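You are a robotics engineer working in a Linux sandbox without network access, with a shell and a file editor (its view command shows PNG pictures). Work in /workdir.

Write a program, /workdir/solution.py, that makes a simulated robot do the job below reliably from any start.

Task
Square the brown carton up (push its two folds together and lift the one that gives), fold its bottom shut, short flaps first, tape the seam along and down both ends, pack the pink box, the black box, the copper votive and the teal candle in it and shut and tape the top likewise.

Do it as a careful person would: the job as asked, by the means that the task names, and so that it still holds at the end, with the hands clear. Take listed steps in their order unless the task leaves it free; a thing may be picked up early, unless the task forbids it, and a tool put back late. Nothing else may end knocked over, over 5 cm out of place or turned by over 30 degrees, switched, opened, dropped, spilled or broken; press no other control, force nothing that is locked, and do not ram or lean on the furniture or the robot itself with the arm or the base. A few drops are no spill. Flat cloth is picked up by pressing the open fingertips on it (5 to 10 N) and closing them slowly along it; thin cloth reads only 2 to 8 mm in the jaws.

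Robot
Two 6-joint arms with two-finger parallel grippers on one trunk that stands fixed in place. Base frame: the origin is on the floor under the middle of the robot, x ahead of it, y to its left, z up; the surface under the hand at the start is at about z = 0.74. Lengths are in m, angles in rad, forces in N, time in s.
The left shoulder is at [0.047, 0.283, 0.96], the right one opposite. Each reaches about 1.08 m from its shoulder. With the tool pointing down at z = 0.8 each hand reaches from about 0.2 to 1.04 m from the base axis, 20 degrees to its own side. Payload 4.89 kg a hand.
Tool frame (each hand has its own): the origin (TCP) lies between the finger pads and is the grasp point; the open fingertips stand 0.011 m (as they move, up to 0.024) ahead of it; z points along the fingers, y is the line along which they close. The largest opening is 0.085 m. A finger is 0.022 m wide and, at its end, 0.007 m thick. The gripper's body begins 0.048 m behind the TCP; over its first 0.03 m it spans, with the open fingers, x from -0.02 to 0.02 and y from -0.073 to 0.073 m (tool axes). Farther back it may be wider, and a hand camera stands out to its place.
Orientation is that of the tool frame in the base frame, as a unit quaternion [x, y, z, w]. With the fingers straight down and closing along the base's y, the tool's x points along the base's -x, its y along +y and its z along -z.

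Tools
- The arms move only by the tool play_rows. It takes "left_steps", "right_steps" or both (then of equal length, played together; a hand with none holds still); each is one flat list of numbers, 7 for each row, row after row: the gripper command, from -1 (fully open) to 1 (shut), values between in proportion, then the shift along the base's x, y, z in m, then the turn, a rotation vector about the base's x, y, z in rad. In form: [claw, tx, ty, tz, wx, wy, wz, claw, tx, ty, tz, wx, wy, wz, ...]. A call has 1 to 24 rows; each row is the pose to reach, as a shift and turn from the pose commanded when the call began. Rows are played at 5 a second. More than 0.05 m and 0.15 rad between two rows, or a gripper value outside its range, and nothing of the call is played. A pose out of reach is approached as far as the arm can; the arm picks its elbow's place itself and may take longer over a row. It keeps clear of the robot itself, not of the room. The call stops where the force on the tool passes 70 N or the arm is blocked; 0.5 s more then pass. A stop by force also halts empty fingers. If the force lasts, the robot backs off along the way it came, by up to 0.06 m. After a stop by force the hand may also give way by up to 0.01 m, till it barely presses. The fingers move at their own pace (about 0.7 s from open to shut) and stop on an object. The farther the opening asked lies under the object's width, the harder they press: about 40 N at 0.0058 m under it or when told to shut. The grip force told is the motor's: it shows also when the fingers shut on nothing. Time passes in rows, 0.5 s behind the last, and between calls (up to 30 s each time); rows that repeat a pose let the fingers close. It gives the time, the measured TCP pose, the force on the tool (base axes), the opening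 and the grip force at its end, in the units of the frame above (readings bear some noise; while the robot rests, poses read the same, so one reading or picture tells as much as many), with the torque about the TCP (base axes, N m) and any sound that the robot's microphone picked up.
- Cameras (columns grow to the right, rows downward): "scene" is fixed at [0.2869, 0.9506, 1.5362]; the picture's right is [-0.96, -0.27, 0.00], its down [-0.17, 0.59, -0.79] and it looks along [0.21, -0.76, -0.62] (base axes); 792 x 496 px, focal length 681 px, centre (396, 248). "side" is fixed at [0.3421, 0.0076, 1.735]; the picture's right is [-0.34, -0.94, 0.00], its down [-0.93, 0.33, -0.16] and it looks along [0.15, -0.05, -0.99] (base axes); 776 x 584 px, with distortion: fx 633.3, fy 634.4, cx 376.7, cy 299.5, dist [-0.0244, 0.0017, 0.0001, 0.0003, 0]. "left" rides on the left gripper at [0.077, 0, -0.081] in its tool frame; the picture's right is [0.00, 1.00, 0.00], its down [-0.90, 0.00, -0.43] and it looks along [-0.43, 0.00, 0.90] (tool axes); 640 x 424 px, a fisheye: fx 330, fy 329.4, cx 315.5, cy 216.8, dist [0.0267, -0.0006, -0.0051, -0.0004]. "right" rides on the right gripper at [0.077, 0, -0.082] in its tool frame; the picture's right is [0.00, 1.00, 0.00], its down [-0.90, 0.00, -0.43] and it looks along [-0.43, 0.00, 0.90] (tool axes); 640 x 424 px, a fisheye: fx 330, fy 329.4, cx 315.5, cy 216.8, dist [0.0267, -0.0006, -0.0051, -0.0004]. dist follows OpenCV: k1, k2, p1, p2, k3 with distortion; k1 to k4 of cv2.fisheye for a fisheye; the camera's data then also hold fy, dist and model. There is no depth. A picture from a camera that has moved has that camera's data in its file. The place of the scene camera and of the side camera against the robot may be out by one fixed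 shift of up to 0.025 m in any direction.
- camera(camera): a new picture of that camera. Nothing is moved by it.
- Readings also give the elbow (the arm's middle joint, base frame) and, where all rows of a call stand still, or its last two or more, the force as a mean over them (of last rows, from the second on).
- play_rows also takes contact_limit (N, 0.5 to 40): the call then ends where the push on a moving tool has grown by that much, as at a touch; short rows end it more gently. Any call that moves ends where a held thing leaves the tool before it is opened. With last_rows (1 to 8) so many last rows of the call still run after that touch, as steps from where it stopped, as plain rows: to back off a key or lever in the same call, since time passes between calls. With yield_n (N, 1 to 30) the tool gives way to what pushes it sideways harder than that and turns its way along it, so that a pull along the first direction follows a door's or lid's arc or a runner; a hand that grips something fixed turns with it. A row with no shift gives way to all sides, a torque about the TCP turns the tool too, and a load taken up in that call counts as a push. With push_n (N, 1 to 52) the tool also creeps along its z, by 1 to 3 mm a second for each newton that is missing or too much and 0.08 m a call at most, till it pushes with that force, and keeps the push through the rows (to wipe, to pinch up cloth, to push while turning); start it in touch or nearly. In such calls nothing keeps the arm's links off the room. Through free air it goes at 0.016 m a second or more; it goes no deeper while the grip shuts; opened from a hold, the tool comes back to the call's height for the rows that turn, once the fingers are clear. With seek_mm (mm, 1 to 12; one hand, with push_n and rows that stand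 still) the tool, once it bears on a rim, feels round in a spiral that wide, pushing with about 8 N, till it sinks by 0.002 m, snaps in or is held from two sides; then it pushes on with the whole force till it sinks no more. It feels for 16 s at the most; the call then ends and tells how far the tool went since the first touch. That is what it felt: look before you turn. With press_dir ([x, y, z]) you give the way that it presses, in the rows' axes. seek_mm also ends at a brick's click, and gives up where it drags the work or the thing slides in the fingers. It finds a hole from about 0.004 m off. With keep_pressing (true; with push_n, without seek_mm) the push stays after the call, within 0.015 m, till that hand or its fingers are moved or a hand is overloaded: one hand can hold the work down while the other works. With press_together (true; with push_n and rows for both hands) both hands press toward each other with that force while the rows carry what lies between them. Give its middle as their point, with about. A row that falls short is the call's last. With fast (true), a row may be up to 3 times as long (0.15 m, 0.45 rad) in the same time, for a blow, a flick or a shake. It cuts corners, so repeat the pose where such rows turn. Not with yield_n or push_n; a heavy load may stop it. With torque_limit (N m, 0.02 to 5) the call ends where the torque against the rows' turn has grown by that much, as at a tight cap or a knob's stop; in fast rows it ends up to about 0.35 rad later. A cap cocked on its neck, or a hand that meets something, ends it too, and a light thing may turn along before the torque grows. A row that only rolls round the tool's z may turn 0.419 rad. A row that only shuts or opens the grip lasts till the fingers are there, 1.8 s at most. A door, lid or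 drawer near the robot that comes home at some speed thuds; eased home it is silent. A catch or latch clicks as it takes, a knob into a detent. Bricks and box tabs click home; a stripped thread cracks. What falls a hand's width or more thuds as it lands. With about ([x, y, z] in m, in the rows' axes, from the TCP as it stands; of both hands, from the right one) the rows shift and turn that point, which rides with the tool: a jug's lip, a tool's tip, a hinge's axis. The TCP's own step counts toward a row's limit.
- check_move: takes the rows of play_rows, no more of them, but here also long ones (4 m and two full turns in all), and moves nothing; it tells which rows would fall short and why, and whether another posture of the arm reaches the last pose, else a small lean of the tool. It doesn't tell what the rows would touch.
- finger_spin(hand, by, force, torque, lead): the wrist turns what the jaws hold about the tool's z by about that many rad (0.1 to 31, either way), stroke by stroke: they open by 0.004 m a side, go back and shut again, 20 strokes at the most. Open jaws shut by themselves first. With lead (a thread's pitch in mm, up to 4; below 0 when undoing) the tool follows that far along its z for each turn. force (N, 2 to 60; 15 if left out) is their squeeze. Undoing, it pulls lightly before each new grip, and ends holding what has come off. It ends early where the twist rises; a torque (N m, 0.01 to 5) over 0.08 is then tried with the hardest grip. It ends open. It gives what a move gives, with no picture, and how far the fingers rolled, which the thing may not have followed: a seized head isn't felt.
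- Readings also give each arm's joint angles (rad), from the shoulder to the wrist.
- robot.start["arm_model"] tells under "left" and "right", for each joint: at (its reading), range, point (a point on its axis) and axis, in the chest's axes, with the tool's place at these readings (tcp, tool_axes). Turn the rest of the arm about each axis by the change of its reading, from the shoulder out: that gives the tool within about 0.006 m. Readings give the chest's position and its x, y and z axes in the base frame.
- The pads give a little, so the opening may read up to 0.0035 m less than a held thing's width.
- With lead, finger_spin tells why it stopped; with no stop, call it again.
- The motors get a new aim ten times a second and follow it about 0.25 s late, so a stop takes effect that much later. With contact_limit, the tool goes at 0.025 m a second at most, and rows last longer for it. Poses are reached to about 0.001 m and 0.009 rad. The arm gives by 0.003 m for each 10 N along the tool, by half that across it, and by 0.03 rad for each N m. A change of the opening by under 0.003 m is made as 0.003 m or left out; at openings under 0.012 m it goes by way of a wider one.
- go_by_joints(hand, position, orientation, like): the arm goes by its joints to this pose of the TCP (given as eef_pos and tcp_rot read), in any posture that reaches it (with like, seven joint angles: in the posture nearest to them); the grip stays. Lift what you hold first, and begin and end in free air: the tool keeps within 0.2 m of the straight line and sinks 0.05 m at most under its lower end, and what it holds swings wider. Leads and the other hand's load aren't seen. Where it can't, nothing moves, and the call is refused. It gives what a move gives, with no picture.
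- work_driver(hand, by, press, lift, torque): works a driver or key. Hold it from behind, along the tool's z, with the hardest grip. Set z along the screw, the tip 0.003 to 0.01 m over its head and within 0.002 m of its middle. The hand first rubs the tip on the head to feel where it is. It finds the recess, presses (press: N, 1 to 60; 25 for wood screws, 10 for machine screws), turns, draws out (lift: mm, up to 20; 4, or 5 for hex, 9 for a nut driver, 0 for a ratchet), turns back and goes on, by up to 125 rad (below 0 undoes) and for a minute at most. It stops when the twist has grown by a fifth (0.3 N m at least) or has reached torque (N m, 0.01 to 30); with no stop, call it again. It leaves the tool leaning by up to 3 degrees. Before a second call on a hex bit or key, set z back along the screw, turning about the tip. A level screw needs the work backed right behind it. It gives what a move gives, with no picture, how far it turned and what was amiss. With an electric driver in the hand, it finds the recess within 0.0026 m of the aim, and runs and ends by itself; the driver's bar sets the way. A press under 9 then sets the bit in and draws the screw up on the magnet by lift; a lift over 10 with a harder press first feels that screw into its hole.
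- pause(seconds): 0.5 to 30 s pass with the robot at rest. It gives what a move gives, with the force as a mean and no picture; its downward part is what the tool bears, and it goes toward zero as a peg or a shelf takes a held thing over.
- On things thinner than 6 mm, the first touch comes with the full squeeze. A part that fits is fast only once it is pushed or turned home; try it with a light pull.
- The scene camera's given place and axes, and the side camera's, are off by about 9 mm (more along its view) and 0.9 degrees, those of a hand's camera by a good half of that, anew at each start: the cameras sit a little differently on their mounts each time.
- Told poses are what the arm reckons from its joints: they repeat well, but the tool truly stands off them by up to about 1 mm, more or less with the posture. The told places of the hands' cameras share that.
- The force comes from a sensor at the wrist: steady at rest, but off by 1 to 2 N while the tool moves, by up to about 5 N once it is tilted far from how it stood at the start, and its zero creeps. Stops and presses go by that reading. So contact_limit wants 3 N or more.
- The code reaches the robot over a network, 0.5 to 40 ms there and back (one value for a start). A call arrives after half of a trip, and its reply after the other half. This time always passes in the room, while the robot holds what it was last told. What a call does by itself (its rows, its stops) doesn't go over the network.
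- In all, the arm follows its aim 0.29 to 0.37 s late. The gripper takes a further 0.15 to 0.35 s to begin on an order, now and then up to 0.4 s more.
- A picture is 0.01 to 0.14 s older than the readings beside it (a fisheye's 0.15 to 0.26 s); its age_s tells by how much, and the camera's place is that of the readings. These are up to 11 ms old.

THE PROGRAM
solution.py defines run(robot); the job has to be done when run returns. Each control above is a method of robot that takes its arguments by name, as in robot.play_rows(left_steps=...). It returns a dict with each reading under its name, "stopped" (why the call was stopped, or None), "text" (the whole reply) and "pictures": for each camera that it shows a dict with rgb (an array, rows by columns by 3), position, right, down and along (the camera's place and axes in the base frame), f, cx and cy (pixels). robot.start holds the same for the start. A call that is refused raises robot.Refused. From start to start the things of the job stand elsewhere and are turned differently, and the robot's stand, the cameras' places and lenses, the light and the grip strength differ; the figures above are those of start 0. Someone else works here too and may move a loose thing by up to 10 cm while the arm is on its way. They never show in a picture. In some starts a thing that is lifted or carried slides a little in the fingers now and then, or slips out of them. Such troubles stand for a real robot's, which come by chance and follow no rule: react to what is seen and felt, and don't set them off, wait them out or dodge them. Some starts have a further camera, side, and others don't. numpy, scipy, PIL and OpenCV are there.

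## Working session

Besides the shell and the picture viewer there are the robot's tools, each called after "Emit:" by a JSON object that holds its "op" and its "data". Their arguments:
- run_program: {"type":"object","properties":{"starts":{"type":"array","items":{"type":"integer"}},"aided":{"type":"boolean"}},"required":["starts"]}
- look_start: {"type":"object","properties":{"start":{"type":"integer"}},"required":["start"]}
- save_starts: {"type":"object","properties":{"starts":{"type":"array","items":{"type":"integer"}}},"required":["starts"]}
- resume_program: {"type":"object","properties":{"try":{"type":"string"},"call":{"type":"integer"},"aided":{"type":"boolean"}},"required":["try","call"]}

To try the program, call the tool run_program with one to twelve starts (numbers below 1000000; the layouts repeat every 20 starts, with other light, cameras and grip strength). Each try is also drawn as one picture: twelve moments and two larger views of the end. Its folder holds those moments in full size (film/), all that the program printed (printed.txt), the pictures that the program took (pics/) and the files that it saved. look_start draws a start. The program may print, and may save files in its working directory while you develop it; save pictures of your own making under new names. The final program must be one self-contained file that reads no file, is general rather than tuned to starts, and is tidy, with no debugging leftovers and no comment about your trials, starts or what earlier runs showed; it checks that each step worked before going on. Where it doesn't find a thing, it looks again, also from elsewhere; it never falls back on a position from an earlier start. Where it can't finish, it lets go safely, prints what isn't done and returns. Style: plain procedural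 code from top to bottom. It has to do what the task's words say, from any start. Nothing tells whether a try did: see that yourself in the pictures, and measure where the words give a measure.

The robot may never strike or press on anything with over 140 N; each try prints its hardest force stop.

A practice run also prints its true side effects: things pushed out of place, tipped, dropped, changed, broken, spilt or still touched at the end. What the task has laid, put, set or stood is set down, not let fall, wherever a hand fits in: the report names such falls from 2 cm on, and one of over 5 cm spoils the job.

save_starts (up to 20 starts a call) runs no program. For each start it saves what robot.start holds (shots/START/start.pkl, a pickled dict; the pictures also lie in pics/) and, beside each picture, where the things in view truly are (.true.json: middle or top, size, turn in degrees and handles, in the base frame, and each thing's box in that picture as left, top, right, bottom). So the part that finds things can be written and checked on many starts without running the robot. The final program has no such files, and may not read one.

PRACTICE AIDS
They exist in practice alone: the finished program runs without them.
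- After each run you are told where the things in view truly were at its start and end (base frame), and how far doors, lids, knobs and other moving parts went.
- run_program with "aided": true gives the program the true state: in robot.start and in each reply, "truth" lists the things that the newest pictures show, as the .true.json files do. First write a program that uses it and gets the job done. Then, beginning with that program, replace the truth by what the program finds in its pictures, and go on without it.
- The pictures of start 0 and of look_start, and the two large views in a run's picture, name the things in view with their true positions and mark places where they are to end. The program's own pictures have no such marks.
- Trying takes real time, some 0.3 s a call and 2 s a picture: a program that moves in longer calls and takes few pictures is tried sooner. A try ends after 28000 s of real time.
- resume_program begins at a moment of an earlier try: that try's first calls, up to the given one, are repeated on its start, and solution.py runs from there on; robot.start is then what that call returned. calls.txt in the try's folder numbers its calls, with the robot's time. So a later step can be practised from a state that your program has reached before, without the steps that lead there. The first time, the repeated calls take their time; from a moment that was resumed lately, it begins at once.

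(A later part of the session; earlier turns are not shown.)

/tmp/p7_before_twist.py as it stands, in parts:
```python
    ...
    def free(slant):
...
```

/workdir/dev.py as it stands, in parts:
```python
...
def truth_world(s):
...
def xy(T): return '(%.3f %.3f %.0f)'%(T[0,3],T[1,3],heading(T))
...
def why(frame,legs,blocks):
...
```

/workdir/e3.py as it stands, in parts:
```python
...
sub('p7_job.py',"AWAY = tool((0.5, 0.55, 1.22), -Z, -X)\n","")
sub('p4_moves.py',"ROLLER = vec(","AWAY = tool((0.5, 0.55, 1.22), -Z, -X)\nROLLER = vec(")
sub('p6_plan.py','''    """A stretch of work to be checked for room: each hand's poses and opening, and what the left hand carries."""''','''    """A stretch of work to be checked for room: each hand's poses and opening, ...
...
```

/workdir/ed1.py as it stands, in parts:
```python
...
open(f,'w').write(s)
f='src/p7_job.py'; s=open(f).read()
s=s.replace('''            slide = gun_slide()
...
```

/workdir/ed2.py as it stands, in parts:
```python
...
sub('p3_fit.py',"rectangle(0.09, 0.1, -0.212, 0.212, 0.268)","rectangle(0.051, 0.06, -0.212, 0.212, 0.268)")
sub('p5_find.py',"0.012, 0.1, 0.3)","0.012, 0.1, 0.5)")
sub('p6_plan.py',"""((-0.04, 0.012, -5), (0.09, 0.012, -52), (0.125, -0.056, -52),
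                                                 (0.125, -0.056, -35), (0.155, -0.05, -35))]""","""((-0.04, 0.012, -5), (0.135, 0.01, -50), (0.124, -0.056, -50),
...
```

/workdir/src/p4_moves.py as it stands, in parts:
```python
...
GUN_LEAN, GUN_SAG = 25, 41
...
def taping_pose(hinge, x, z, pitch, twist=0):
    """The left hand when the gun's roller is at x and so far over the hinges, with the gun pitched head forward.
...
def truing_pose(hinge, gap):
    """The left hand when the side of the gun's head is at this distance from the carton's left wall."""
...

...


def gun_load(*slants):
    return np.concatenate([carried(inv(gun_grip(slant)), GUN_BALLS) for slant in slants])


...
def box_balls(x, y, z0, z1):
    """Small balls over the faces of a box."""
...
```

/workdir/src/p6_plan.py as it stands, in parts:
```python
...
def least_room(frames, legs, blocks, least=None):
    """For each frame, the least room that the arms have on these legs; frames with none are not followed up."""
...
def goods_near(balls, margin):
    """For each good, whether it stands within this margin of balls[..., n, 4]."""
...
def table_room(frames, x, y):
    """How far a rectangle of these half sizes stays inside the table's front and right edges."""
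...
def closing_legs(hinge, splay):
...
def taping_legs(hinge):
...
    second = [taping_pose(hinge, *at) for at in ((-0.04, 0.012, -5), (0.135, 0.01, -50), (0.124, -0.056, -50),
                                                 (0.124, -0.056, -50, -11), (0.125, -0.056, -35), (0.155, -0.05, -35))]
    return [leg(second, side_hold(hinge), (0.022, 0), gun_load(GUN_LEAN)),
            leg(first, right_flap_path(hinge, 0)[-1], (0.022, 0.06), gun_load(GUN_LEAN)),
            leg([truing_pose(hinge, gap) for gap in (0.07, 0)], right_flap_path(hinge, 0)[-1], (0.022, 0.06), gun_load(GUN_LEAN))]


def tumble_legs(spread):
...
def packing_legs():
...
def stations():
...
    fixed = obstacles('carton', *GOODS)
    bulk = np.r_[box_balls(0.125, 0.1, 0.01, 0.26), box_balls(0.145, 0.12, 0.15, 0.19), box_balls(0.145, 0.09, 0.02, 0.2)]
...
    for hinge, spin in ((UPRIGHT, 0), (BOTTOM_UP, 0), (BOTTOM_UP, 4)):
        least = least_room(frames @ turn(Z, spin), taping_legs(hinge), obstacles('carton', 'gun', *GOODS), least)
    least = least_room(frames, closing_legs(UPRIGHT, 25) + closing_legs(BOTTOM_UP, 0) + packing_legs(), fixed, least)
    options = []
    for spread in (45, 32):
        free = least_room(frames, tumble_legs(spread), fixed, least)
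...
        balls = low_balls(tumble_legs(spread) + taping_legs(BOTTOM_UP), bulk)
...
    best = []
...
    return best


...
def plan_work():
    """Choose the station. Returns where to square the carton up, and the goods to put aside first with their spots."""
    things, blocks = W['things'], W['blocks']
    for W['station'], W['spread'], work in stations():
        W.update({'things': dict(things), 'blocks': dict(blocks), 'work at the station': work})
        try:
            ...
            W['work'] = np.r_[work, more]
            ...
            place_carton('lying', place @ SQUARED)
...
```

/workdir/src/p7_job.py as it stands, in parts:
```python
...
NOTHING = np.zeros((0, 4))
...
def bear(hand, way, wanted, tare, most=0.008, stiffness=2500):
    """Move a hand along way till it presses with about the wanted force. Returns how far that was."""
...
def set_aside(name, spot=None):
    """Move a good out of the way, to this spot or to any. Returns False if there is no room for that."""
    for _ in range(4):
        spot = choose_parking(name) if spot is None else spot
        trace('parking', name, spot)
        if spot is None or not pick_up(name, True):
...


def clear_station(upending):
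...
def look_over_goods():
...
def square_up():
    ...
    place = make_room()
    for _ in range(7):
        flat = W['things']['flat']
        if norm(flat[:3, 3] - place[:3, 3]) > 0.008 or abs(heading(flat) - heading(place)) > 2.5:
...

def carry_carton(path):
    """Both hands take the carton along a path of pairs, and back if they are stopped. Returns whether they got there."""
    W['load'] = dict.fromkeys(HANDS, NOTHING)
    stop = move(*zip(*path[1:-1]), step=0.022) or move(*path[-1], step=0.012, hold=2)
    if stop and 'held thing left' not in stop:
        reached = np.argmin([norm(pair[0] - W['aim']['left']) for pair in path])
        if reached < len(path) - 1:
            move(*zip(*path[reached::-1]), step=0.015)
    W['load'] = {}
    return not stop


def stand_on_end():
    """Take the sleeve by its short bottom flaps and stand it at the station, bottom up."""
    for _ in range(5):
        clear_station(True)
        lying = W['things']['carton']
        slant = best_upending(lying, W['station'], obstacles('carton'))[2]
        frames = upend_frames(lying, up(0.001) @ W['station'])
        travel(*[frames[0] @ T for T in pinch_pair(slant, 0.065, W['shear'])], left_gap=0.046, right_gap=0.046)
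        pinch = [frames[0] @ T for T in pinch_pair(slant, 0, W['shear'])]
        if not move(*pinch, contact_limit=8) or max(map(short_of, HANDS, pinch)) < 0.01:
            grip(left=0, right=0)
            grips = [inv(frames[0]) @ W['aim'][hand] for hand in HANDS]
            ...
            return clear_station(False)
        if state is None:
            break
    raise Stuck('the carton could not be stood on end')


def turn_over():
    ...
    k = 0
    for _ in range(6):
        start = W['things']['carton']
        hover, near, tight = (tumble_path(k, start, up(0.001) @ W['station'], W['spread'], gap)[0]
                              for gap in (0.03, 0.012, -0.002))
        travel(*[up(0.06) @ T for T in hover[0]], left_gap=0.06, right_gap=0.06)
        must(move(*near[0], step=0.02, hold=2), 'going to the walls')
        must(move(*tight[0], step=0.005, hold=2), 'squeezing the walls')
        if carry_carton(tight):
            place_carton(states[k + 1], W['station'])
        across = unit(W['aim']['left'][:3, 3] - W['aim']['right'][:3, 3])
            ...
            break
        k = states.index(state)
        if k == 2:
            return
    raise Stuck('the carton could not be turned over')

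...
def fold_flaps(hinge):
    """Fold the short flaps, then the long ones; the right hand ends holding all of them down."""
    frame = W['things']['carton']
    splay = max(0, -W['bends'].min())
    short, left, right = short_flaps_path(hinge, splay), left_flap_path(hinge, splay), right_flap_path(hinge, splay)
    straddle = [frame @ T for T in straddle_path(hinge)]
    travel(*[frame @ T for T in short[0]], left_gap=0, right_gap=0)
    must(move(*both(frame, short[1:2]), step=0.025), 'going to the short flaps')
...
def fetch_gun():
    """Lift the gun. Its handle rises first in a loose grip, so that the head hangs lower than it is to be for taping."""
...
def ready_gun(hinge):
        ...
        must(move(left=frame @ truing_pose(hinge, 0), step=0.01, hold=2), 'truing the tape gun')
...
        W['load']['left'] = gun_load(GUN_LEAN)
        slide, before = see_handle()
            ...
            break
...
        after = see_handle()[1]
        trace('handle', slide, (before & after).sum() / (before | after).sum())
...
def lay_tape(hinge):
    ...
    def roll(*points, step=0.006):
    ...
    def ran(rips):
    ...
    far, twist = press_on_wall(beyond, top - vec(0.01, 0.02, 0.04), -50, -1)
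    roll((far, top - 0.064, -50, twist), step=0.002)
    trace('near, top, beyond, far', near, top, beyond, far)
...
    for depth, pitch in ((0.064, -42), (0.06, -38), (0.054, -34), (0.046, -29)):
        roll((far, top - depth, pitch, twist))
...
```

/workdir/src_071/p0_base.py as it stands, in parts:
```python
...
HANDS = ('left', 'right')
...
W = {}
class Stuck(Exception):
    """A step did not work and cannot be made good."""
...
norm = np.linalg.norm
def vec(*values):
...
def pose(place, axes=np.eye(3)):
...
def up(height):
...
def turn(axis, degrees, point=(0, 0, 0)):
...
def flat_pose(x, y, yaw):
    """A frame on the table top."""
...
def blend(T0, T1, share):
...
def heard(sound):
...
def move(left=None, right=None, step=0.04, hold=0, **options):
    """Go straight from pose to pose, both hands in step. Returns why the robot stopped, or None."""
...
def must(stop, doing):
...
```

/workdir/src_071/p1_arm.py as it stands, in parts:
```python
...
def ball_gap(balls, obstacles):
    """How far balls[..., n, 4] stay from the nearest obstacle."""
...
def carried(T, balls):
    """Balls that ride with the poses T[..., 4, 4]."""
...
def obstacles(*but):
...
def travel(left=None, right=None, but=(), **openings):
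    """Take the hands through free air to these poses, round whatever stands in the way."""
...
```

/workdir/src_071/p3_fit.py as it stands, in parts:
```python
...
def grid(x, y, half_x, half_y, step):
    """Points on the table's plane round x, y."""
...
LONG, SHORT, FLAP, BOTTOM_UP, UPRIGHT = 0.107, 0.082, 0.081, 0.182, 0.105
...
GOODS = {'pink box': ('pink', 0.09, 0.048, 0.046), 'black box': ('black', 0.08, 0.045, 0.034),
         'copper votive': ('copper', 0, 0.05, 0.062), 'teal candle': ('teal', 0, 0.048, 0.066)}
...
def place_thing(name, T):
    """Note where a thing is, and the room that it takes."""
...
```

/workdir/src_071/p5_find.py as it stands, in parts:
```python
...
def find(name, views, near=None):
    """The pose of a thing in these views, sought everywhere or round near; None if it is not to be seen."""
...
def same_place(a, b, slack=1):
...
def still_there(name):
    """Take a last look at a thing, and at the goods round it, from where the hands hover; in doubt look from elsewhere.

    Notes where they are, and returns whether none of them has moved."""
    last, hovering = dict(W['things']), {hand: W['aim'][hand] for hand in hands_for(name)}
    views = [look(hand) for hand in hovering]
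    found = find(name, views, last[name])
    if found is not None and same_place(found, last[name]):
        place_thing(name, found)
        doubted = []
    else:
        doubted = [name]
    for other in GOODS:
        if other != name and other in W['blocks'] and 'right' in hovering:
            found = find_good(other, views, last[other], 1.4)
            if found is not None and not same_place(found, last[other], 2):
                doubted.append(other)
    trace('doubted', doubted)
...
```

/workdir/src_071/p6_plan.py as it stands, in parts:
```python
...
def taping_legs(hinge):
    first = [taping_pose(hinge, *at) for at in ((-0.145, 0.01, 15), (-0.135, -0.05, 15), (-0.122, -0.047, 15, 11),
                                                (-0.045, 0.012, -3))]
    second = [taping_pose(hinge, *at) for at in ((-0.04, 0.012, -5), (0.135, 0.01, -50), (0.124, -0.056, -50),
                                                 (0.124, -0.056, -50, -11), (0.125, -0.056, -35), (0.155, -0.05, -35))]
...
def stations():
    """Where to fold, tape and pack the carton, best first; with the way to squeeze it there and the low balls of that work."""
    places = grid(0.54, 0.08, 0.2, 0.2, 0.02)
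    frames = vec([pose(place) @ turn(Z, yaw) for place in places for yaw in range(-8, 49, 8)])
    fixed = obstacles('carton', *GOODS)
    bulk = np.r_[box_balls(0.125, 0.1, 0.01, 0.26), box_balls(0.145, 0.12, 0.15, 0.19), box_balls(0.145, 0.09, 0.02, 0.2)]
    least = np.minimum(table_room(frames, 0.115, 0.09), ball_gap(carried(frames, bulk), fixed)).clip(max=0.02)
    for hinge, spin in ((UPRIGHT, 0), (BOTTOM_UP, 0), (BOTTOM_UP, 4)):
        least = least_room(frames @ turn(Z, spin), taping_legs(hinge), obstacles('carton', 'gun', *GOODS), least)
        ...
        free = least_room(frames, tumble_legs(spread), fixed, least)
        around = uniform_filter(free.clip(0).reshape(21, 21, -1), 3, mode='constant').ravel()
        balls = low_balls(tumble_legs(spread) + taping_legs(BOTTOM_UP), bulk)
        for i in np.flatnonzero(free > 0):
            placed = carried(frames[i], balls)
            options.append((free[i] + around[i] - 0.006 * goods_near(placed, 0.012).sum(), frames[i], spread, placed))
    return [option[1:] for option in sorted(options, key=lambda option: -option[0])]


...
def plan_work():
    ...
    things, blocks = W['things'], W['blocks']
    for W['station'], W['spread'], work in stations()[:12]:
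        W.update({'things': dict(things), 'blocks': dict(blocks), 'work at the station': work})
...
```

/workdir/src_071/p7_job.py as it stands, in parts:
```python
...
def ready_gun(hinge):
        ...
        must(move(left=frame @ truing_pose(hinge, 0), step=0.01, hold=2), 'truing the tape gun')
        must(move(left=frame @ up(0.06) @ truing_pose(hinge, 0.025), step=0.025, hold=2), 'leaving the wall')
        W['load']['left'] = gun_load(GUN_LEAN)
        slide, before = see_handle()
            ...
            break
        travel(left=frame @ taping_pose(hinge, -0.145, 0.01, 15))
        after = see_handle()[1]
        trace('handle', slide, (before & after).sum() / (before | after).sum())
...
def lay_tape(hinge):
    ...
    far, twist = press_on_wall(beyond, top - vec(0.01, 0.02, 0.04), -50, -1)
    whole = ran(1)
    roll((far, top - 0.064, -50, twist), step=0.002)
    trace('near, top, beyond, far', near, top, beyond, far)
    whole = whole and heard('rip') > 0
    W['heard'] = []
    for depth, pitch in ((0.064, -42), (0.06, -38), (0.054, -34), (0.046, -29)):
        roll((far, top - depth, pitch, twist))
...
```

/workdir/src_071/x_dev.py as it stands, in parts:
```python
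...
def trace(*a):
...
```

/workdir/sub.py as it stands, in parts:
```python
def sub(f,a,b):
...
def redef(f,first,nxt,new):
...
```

```bash
cd /workdir && cp -r src src_071 && python3 - <<'E'
from sub import *
# stations
sub('p6_plan.py','''    places = grid(0.54, 0.08, 0.2, 0.2, 0.02)
    frames = vec([pose(place) @ turn(Z, yaw) for place in places for yaw in range(-8, 49, 8)])
''','''    spins = vec([turn(Z, yaw) for yaw in range(-8, 49, 4)])
    frames = np.concatenate([pose(place) @ spins for place in grid(0.54, 0.08, 0.2, 0.2, 0.01)])
''')
sub('p6_plan.py','''    least = np.minimum(table_room(frames, 0.115, 0.09), ball_gap(carried(frames, bulk), fixed)).clip(max=0.02)
''','''    clear = np.concatenate([ball_gap(carried(part, bulk), fixed) for part in np.array_split(frames, 50)])
    least = np.minimum(table_room(frames, 0.115, 0.09), clear).clip(max=0.02)
''')
sub('p6_plan.py','''reshape(21, 21, -1), 3, mode''','''reshape(41, 41, -1), 5, mode''')
sub('p6_plan.py','''        for i in np.flatnonzero(free > 0):
            placed = carried(frames[i], balls)
            options.append((free[i] + around[i] - 0.006 * goods_near(placed, 0.012).sum(), frames[i], spread, placed))
    return [option[1:] for option in sorted(options, key=lambda option: -option[0])]
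''','''        options += [(free[i] + around[i] - 0.006 * goods_near(carried(frames[i], balls), 0.012).sum(), frames[i], spread, balls)
                    for i in np.flatnonzero(free > 0)]
    best = []
    for _, frame, spread, balls in sorted(options, key=lambda option: -option[0]):
        if len(best) < 12 and not any(spread == other[1] and same_place(frame, other[0], 1.5) for other in best):
            best.append((frame, spread, carried(frame, balls)))
    return best
''')
sub('p6_plan.py','in stations()[:12]:','in stations():')
sub('p6_plan.py','''"""Where to fold, tape and pack the carton, best first; with the way to squeeze it there and the low balls of that work."""''','''"""The best places to fold, tape and pack the carton; each with the way to squeeze it and the low balls of that work."""''')
# gun approach
sub('p4_moves.py','''def gun_load(*slants):''','''def gun_approach(hinge):
    """The gun's way from the left wall over the carton's corner to the near end, on which it hangs straight down."""
    start, end = up(0.09) @ truing_pose(hinge, 0.025), taping_pose(hinge, -0.145, 0.035, 15)
    return [blend(start, end, share) for share in (0, 0.35, 0.7, 1)] + [up(-0.025) @ end]


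def gun_load(*slants):''')
sub('p6_plan.py','''    first = [taping_pose(hinge, *at) for at in ((-0.145, 0.01, 15), (-0.135, -0.05, 15), (-0.122, -0.047, 15, 11),
                                                (-0.045, 0.012, -3))]
''','''    first = gun_approach(hinge)[2:] + [taping_pose(hinge, *at)
                                       for at in ((-0.135, -0.05, 15), (-0.122, -0.047, 15, 11), (-0.045, 0.012, -3))]
''')
sub('p7_job.py','''        must(move(left=frame @ up(0.06) @ truing_pose(hinge, 0.025), step=0.025, hold=2), 'leaving the wall')
''','''        must(move(left=approach[0], step=0.025, hold=2), 'leaving the wall')
''')
sub('p7_job.py','''        travel(left=frame @ taping_pose(hinge, -0.145, 0.01, 15))
''','''        must(move(left=approach[1:], step=0.02, hold=2), 'going to the near end')
''')
sub('p7_job.py','''    frame = W['things']['carton']
    for _ in range(4):
        W['load']['left'] = gun_load(GUN_LEAN, GUN_SAG)
        travel(left=frame @ truing_pose(hinge, 0.07))''','''    frame = W['things']['carton']
    approach = [frame @ T for T in gun_approach(hinge)]
    for _ in range(4):
        W['load']['left'] = gun_load(GUN_LEAN, GUN_SAG)
        travel(left=frame @ truing_pose(hinge, 0.07))''')
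# far wall
sub('p7_job.py','''    whole = ran(1)
    roll((far, top - 0.064, -50, twist), step=0.002)
    trace('near, top, beyond, far', near, top, beyond, far)
    whole = whole and heard('rip') > 0
    W['heard'] = []
''','''    roll((far, top - 0.064, -50, twist), step=0.002)
    trace('near, top, beyond, far', near, top, beyond, far)
    whole = ran(2)
''')
sub('p7_job.py','''    for _ in range(4):
        fetch_gun()
        bear(''','''    for _ in range(5):
        fetch_gun()
        bear(''')
E
time ./par t2.py
```

```text
0 st#0 (0.500 0.010 8) 23 | slide (0.000 0.000 0) copp[24](0.405 -0.185 -150) |2 then 22 25 23 40 41.1s
1 st#0 (0.500 0.020 8) 23 | slide (0.000 0.000 0) teal[47](0.435 -0.170 -120) pink[42](0.540 -0.170 -30) blac[35](0.675 -0.140 0) |2 then 21 22 23 15 45.3s
2 st#0 (0.470 0.050 16) 20 | slide (0.000 0.000 -0) copp[40](0.300 -0.155 0) pink[27](0.405 -0.170 -150) blac[8](0.660 -0.080 -90) |2 then 32 32 17 19 62.0s
3 no place to work at 8.3s
4 st#0 (0.410 0.000 12) 14 | slide (0.000 0.000 -24) |2 then 17 33 32 16 25.1s
5 st#0 (0.480 0.020 8) 21 | slide (0.020 -0.020 8) pink[31](0.660 -0.125 0) copp[27](0.495 -0.170 -120) blac[7](0.780 -0.110 120) |2 then 11 13 15 21 45.7s
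6 st#0 (0.410 0.010 12) 10 | slide (-0.014 0.042 -0) pink[40](0.300 0.325 0) teal[30](0.345 -0.185 -120) blac[28](0.690 -0.155 180) |2 then 27 16 15 19 59.6s
7 st#0 (0.460 -0.020 4) 20 | slide (0.000 0.000 0) teal[23](0.615 -0.230 30) blac[35](0.510 -0.215 -120) copp[26](0.345 -0.200 -60) |2 then 30 26 25 37 43.8s
8 st#0 (0.420 0.000 8) 19 | slide (0.020 -0.040 0) pink[17](0.435 -0.215 -90) |2 then 12 35 13 40 32.4s
9 st#0 (0.580 0.100 12) 1 | slide (-0.030 -0.026 -0) teal[28](0.360 0.010 120) |2 then 29 35 17 30 36.1s
10 st#0 (0.420 0.010 12) 14 | slide (0.023 -0.039 24) teal[30](0.615 -0.110 0) pink[14](0.795 -0.035 180) copp[38](0.705 -0.125 180) |2 then 12 14 24 15 59.9s
11 st#0 (0.430 0.010 8) 13 | slide (0.088 -0.076 8) pink[35](0.615 -0.125 -90) teal[47](0.645 -0.020 0) |2 blac[33](0.300 0.250 0) then 8 35 15 21 52.5s
12 st#0 (0.510 0.020 8) 23 | slide (0.000 0.000 0) pink[21](0.720 -0.110 0) teal[43](0.825 -0.080 90) copp[25](0.735 0.115 -90) |2 then 26 18 13 14 54.4s
13 st#0 (0.460 0.050 16) 14 | slide (0.000 0.000 24) |2 then 10 15 33 14 33.7s
14 st#0 (0.570 0.070 12) 14 | slide (0.000 -0.000 -0) blac[15](0.435 -0.140 120) |2 then 31 27 40 28 41.0s
15 st#0 (0.420 0.000 8) 18 | slide (0.060 -0.019 8) pink[43](0.585 -0.155 -90) copp[29](0.300 -0.185 -150) |2 then 25 5 17 36 47.5s
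16 st#0 (0.390 -0.010 12) 5 | slide (0.040 -0.002 0) pink[21](0.315 -0.275 -30) |2 then 24 32 21 40 18.6s
17 st#0 (0.500 0.030 8) 23 | slide (0.000 0.000 -0) copp[37](0.360 -0.140 -150) pink[17](0.615 -0.170 0) |2 then 24 35 30 27 34.2s
18 st#0 (0.460 0.030 12) 20 | slide (0.000 -0.000 -0) pink[32](0.465 -0.200 0) |2 then 34 35 30 39 24.5s
19 st#0 (0.410 -0.030 12) 4 | slide (0.000 0.000 24) copp[24](0.435 -0.215 -120) blac[13](0.570 -0.230 60) pink[35](0.315 -0.230 -150) teal[18](0.600 -0.140 0) |2 then 17 35 18 18 49.5s
real	6m57.202s
user	8m53.527s
sys	0m41.094s
```

```bash
cd /workdir && cat > t_ak.py <<'E'
exec(open('dev.py').read())
for s,fs in ((3,[(0.54,-0.02,16),(0.54,-0.03,12)]),(9,[(0.5,0.02,16),(0.58,0.1,12)]),(16,[(0.38,0,12),(0.39,-0.01,12)]),(19,[(0.39,0.01,12),(0.41,-0.03,12)])):
    truth_world(s); bl=[n for n in W['blocks'] if n not in ('carton','gun',*GOODS)]
    for f in fs:
        F=flat_pose(*f); print(s,f,'table %.0f'%(1000*table_room(F[None],.115,.09)[0]))
        for hinge,spin in((UPRIGHT,0),(BOTTOM_UP,0),(BOTTOM_UP,4)):
            G=F@turn(Z,spin); out=[]
            for poses,gaps,loads in taping_legs(hinge):
                out.append(' '.join('%.0f'%(1000*least_room(G[None],[({'left':T[None],'right':poses['right']},gaps,loads)],[W['blocks'][n] for n in bl])[0]) for T in poses['left']))
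            print('    ',hinge,spin,' | '.join(out))
        why(F@turn(Z,4),taping_legs(BOTTOM_UP),bl); why(F,taping_legs(UPRIGHT),bl)
E
python3 t_ak.py | grep -v 'leg . $'
```

```text
3 (0.54, -0.02, 16) table 5
     0.105 0 16 16 16 7 16 16 | 40 29 40 30 34 39 | 40 40
     0.182 0 16 16 16 7 16 16 | 40 -2 12 40 40 39 | 40 40
     0.182 4 16 16 16 2 16 16 | 40 -15 1 40 40 37 | 40 40
   leg 0 lj4=2 r:lamp be=16 pair=26
   leg 1 pair=-15
   leg 0 lj4=7 r:lamp be=16 pair=26
   leg 1 pair=29 l:head=30
3 (0.54, -0.03, 12) table -4
     0.105 0 25 24 24 12 25 25 | 40 40 40 29 32 40 | 40 40
     0.182 0 25 24 24 12 25 25 | 40 12 26 40 40 40 | 40 40
     0.182 4 13 13 13 5 13 13 | 40 -3 12 40 40 39 | 40 40
   leg 0 lj4=5 r:lamp be=13 pair=26
   leg 1 pair=-3
   leg 0 lj4=12 r:lamp be=25 pair=26
   leg 1 l:head=29
9 (0.5, 0.02, 16) table 9
     0.105 0 6 6 6 6 6 6 | 40 40 40 40 33 40 | 40 40
     0.182 0 6 6 6 6 6 6 | 40 20 33 40 40 40 | 39 40
     0.182 4 9 9 9 9 9 9 | 40 3 17 40 40 40 | 40 40
   leg 0 r:lamp be=9 lj4=9 pair=26
   leg 1 pair=3
   leg 0 r:lamp be=6 lj4=16 pair=26
   leg 1 l:head=33
9 (0.58, 0.1, 12) table 6
     0.105 0 26 40 40 40 40 40 | 40 40 40 29 32 40 | 40 40
     0.182 0 26 40 40 40 40 40 | 40 40 40 40 40 40 | 40 40
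     0.182 4 26 40 40 36 40 40 | 34 24 25 27 26 34 | 34 34
   leg 0 pair=26
   leg 1 pair=24 rj2=34
   leg 2 rj2=34
   leg 0 pair=26
   leg 1 lown=29 lj2=30
16 (0.38, 0, 12) table 52
     0.105 0 26 29 28 12 40 40 | 21 40 40 13 24 40 | 40 40
     0.182 0 26 29 28 19 40 40 | 39 39 39 39 39 39 | 39 39
     0.182 4 26 24 24 12 40 40 | 40 40 40 40 40 40 | 37 40
   leg 0 lj4=12 pair=26
   leg 0 l:leaflet=12 lj4=19 pair=26
   leg 1 l:bench=13 lown=21 lj2=27
16 (0.39, -0.01, 12) table 62
     0.105 0 26 27 22 5 40 40 | 33 40 40 20 24 40 | 40 40
     0.182 0 26 27 26 15 40 40 | 39 39 39 39 39 39 | 39 39
     0.182 4 26 23 23 9 40 40 | 40 40 40 40 40 40 | 40 40
   leg 0 lj4=9 pair=26
   leg 0 l:leaflet=5 lj4=15 pair=26
   leg 1 l:bench=20 lown=33
19 (0.39, 0.01, 12) table 63
     0.105 0 26 31 30 18 40 40 | 17 40 35 20 23 40 | 40 40
     0.182 0 26 31 30 22 40 40 | 40 40 40 40 40 40 | 40 40
     0.182 4 26 26 26 15 40 40 | 40 40 40 40 40 40 | 40 40
   leg 0 lj4=15 pair=26
   leg 0 l:leaflet=18 lj4=22 pair=26
   leg 1 lown=17 l:bench=20 lj2=21
19 (0.41, -0.03, 12) table 83
     0.105 0 26 24 23 6 40 40 | 40 40 40 20 24 40 | 40 40
     0.182 0 26 24 23 10 40 40 | 39 39 39 39 39 39 | 39 39
     0.182 4 26 21 21 5 40 40 | 40 34 40 40 40 40 | 40 40
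   leg 0 lj4=5 pair=26
   leg 1 pair=34
   leg 0 l:leaflet=6 lj4=10 pair=26
   leg 1 l:bench=20 l:head=28
```

```bash
cd /workdir && python3 - <<'E'
from sub import *
sub('p4_moves.py','''taping_pose(hinge, -0.145, 0.035, 15)
    return [blend(start, end, share) for share in (0, 0.35, 0.7, 1)] + [up(-0.025) @ end]''','''taping_pose(hinge, -0.145, 0.035, 3)
    return [blend(start, end, share) for share in (0, 0.35, 0.7, 1)] + [taping_pose(hinge, -0.145, 0, 10)]''')
E
cat > t_al.py <<'E'
exec(open('dev.py').read())
bulk = np.r_[box_balls(0.125, 0.1, 0.01, 0.26), box_balls(0.145, 0.12, 0.15, 0.19), box_balls(0.145, 0.09, 0.02, 0.2)]
def rep(F,sp=(45,32)):
    fixed=obstacles('carton',*GOODS); f=lambda x:'%.0f'%(1000*x)
    o=[xy(F),'tab',f(table_room(F[None],.115,.09)[0]),'bulk',f(ball_gap(carried(F,bulk),fixed)),'tape']
    o+=[f(least_room((F@turn(Z,s))[None],taping_legs(h),obstacles('carton','gun',*GOODS))[0]) for h,s in((UPRIGHT,0),(BOTTOM_UP,0),(BOTTOM_UP,4))]
    for n,L in (('cU',closing_legs(UPRIGHT,25)),('cB',closing_legs(BOTTOM_UP,0)),('pk',packing_legs()),*[('t%d'%s,tumble_legs(s)) for s in sp]):
        o+=[n]+[f(least_room(F[None],[l],fixed)[0]) for l in L]
    print('  ',*o)
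for s in map(int,sys.argv[1:]):
    truth_world(s); t=time.time(); st=stations(); print(s,'%.1fs'%(time.time()-t))
    for F,sp,_ in st[:3]: rep(F,[sp])
    for f in {16:[(0.38,0,12),(0.38,0.01,12)],19:[(0.39,0.01,12),(0.39,0,12)]}.get(s,[]): rep(flat_pose(*f))
E
export OMP_NUM_THREADS=1; (python3 t_al.py 3 9 4 > v/o1.txt & python3 t_al.py 16 19 6 > v/o2.txt; wait); cat v/o1.txt v/o2.txt
```

```text
3 8.7s
   (0.570 0.020 16) tab 9 bulk 129 tape 10 10 7 cU 40 29 23 40 cB 40 29 23 40 pk 40 40 40 31 40 31 t32 10 30
   (0.590 0.040 16) tab 9 bulk 126 tape 4 4 4 cU 40 29 23 40 cB 26 29 23 40 pk 40 40 40 40 40 39 t32 8 22
   (0.560 -0.010 12) tab 20 bulk 117 tape 16 16 8 cU 34 29 23 40 cB 29 29 23 40 pk 40 40 40 40 40 40 t32 9 37
9 14.3s
   (0.580 0.100 12) tab 6 bulk 88 tape 26 26 26 cU 23 29 23 40 cB 3 29 23 1 pk 29 37 40 40 40 40 t32 2 17
   (0.450 -0.060 4) tab 22 bulk 82 tape 18 18 11 cU 40 29 23 40 cB 40 29 23 40 pk 40 40 40 34 40 31 t32 7 16
   (0.490 0.000 4) tab 8 bulk 98 tape 26 26 26 cU 30 29 23 40 cB 32 29 23 40 pk 40 40 30 40 37 40 t32 7 17
4 12.7s
   (0.410 0.000 12) tab 83 bulk 69 tape 17 19 12 cU 40 29 17 36 cB 40 29 23 36 pk 40 40 40 38 40 33 t32 14 18
   (0.430 0.020 16) tab 99 bulk 49 tape 9 17 10 cU 40 29 12 40 cB 40 29 23 40 pk 40 40 38 40 40 40 t32 24 17
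   (0.410 -0.030 8) tab 88 bulk 73 tape 9 17 10 cU 40 29 23 40 cB 40 29 23 37 pk 33 40 40 32 40 28 t45 25 7
16 7.7s
   (0.390 -0.010 12) tab 62 bulk 50 tape 5 15 9 cU 40 29 5 40 cB 40 29 23 39 pk 40 40 40 33 40 28 t32 21 10
   (0.410 -0.020 16) tab 78 bulk 64 tape 1 7 2 cU 40 29 4 37 cB 40 29 23 38 pk 40 40 40 34 40 28 t32 10 20
   (0.400 -0.050 12) tab 72 bulk 60 tape 0 6 1 cU 40 29 21 40 cB 40 29 23 32 pk 32 40 40 32 35 39 t45 23 1
   (0.380 0.000 12) tab 52 bulk 40 tape 12 19 12 cU 40 29 -0 37 cB 39 29 23 39 pk 35 40 40 33 40 29 t45 -36 -54 t32 5 2
   (0.380 0.010 12) tab 52 bulk 40 tape 11 22 15 cU 40 29 1 30 cB 40 29 23 40 pk 38 40 40 35 40 31 t45 -45 -66 t32 -6 -9
19 9.2s
   (0.410 -0.030 12) tab 83 bulk 70 tape 6 10 5 cU 40 29 22 40 cB 40 29 23 39 pk 37 40 40 32 40 29 t45 17 4
   (0.390 0.000 8) tab 68 bulk 55 tape 4 26 18 cU 40 29 23 40 cB 40 29 23 39 pk 40 40 40 35 40 31 t32 14 4
   (0.420 0.030 16) tab 89 bulk 72 tape 5 20 13 cU 38 29 6 40 cB 40 29 23 39 pk 40 40 37 40 40 40 t32 5 3
   (0.390 0.010 12) tab 63 bulk 50 tape 18 22 15 cU 40 29 6 36 cB 40 29 23 37 pk 36 40 40 37 40 32 t45 -34 -54 t32 3 -11
   (0.390 0.000 12) tab 63 bulk 50 tape 18 18 12 cU 40 29 5 39 cB 39 29 23 40 pk 38 40 40 35 40 30 t45 -25 -43 t32 13 -9
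6 9.9s
   (0.410 0.010 12) tab 33 bulk 70 tape 16 22 14 cU 40 29 17 38 cB 40 29 23 32 pk 40 40 40 40 40 36 t32 19 10
   (0.400 -0.010 8) tab 28 bulk 65 tape 15 23 15 cU 40 29 23 40 cB 40 29 23 39 pk 40 40 40 35 40 30 t32 29 11
   (0.420 -0.010 12) tab 43 bulk 77 tape 6 16 9 cU 40 29 23 37 cB 40 29 23 37 pk 40 40 40 38 40 33 t32 39 14
```

```bash
cd /workdir && python3 - <<'E'
from sub import *
sub('p6_plan.py','''        around = uniform_filter(free.clip(0).reshape(41, 41, -1), 5, mode='constant').ravel()
''','''        merit = free + 2 * free.clip(max=0.008) + uniform_filter(free.clip(0).reshape(41, 41, -1), 5, mode='constant').ravel()
''')
sub('p6_plan.py','''(free[i] + around[i] - 0.006 * goods_near''','''(merit[i] - 0.006 * goods_near''')
sub('p5_find.py','''    found = find(name, views, last[name])
    if found is not None and same_place(found, last[name]):
        place_thing(name, found)
        doubted = []
    else:
        doubted = [name]
''','''    doubted = []
    if name != 'carton':
        found = find(name, views, last[name])
        if found is not None and same_place(found, last[name]):
            place_thing(name, found)
        else:
            doubted.append(name)
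''')
sub('p5_find.py','''    """Take a last look at a thing, and at the goods round it, from where the hands hover; in doubt look from elsewhere.

    Notes where they are, and returns whether none of them has moved."""''','''    """Take a last look at a thing, and at the goods round it, from where the hands hover; in doubt look from elsewhere.

    Notes where they are, and returns whether none of them has moved. Round the opened carton only the goods are looked at."""''')
redef('p7_job.py','def carry_carton(path):','def stand_on_end():','''def carry_carton(path):
    """Both hands take the carton along a path of pairs, and back if it meets something. Returns whether they got there."""
    W['load'] = dict.fromkeys(HANDS, NOTHING)
    stop = move(*zip(*path[1:-1]), step=0.022) or move(*[up(0.02) @ T for T in path[-1]], contact_limit=12)
    if not stop:
        move(*path[-1], step=0.012, hold=2)
    elif 'held thing left' not in stop:
        reached = np.argmin([norm(pair[0] - W['aim']['left']) for pair in path[:-1]])
        move(*zip(*path[reached::-1]), step=0.015)
    W['load'] = {}
    return not stop


''')
sub('p7_job.py','''left_gap=0.046, right_gap=0.046)
        pinch =''','''left_gap=0.046, right_gap=0.046)
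        if not still_there('carton'):
            continue
        pinch =''')
sub('p7_job.py','''        if state is None:
            break
    raise Stuck('the carton could not be stood on end')''','''        if state is None:
            break
        look_over_goods()
    raise Stuck('the carton could not be stood on end')''')
sub('p7_job.py','''        travel(*[up(0.06) @ T for T in hover[0]], left_gap=0.06, right_gap=0.06)
''','''        travel(*[up(0.06) @ T for T in hover[0]], left_gap=0.06, right_gap=0.06)
        if not still_there('carton'):
            clear_station(False)
            continue
''')
sub('p7_job.py','''        k = states.index(state)
        if k == 2:
            return
''','''        if state == states[k]:
            look_over_goods()
            clear_station(False)
        k = states.index(state)
        if k == 2:
            return
''')
sub('p7_job.py','''    k = 0
    for _ in range(6):''','''    k = 0
    for _ in range(7):''')
sub('p7_job.py','''at the station, bottom up."""
    for _ in range(5):''','''at the station, bottom up."""
    for _ in range(6):''')
E
export OMP_NUM_THREADS=1; python3 t2.py 3 9 & python3 t2.py 16 19; wait; EXP=e_w2.py ./mk 9; cat e_w2.py | tail -12
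```

```text
16 st#0 (0.390 -0.010 12) 5 | slide (0.040 -0.002 0) pink[21](0.315 -0.275 -30) |2 then 24 32 21 40 29.8s
19 st#0 (0.410 -0.030 12) 4 | slide (0.000 0.000 24) copp[24](0.435 -0.215 -120) blac[13](0.570 -0.230 60) pink[35](0.315 -0.230 -150) teal[18](0.600 -0.140 0) |2 then 17 35 18 18 39.2s
3 st#0 (0.570 0.020 16) 10 | slide (-0.000 0.000 -0) blac[35](0.570 -0.185 -120) teal[34](0.690 -0.170 30) |2 copp[15](0.675 0.250 -150) then -19/4 17 22 20 51.0s
9 st#0 (0.490 0.000 4) 7 | slide (-0.030 -0.026 -0) copp[34](0.285 -0.065 150) teal[28](0.585 0.235 120) blac[27](0.360 -0.185 -120) |2 then 28 19 31 18 36.0s
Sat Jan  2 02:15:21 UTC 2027


STEPS[4] = ('tape its bottom', lambda: checked(BOTTOM_UP))
STEPS[9] = ('tape its top', lambda: checked(UPRIGHT))
_lay = lay_tape


def lay_tape(hinge):
    look('left')
    r = _lay(hinge)
    look('left')
    return r
```

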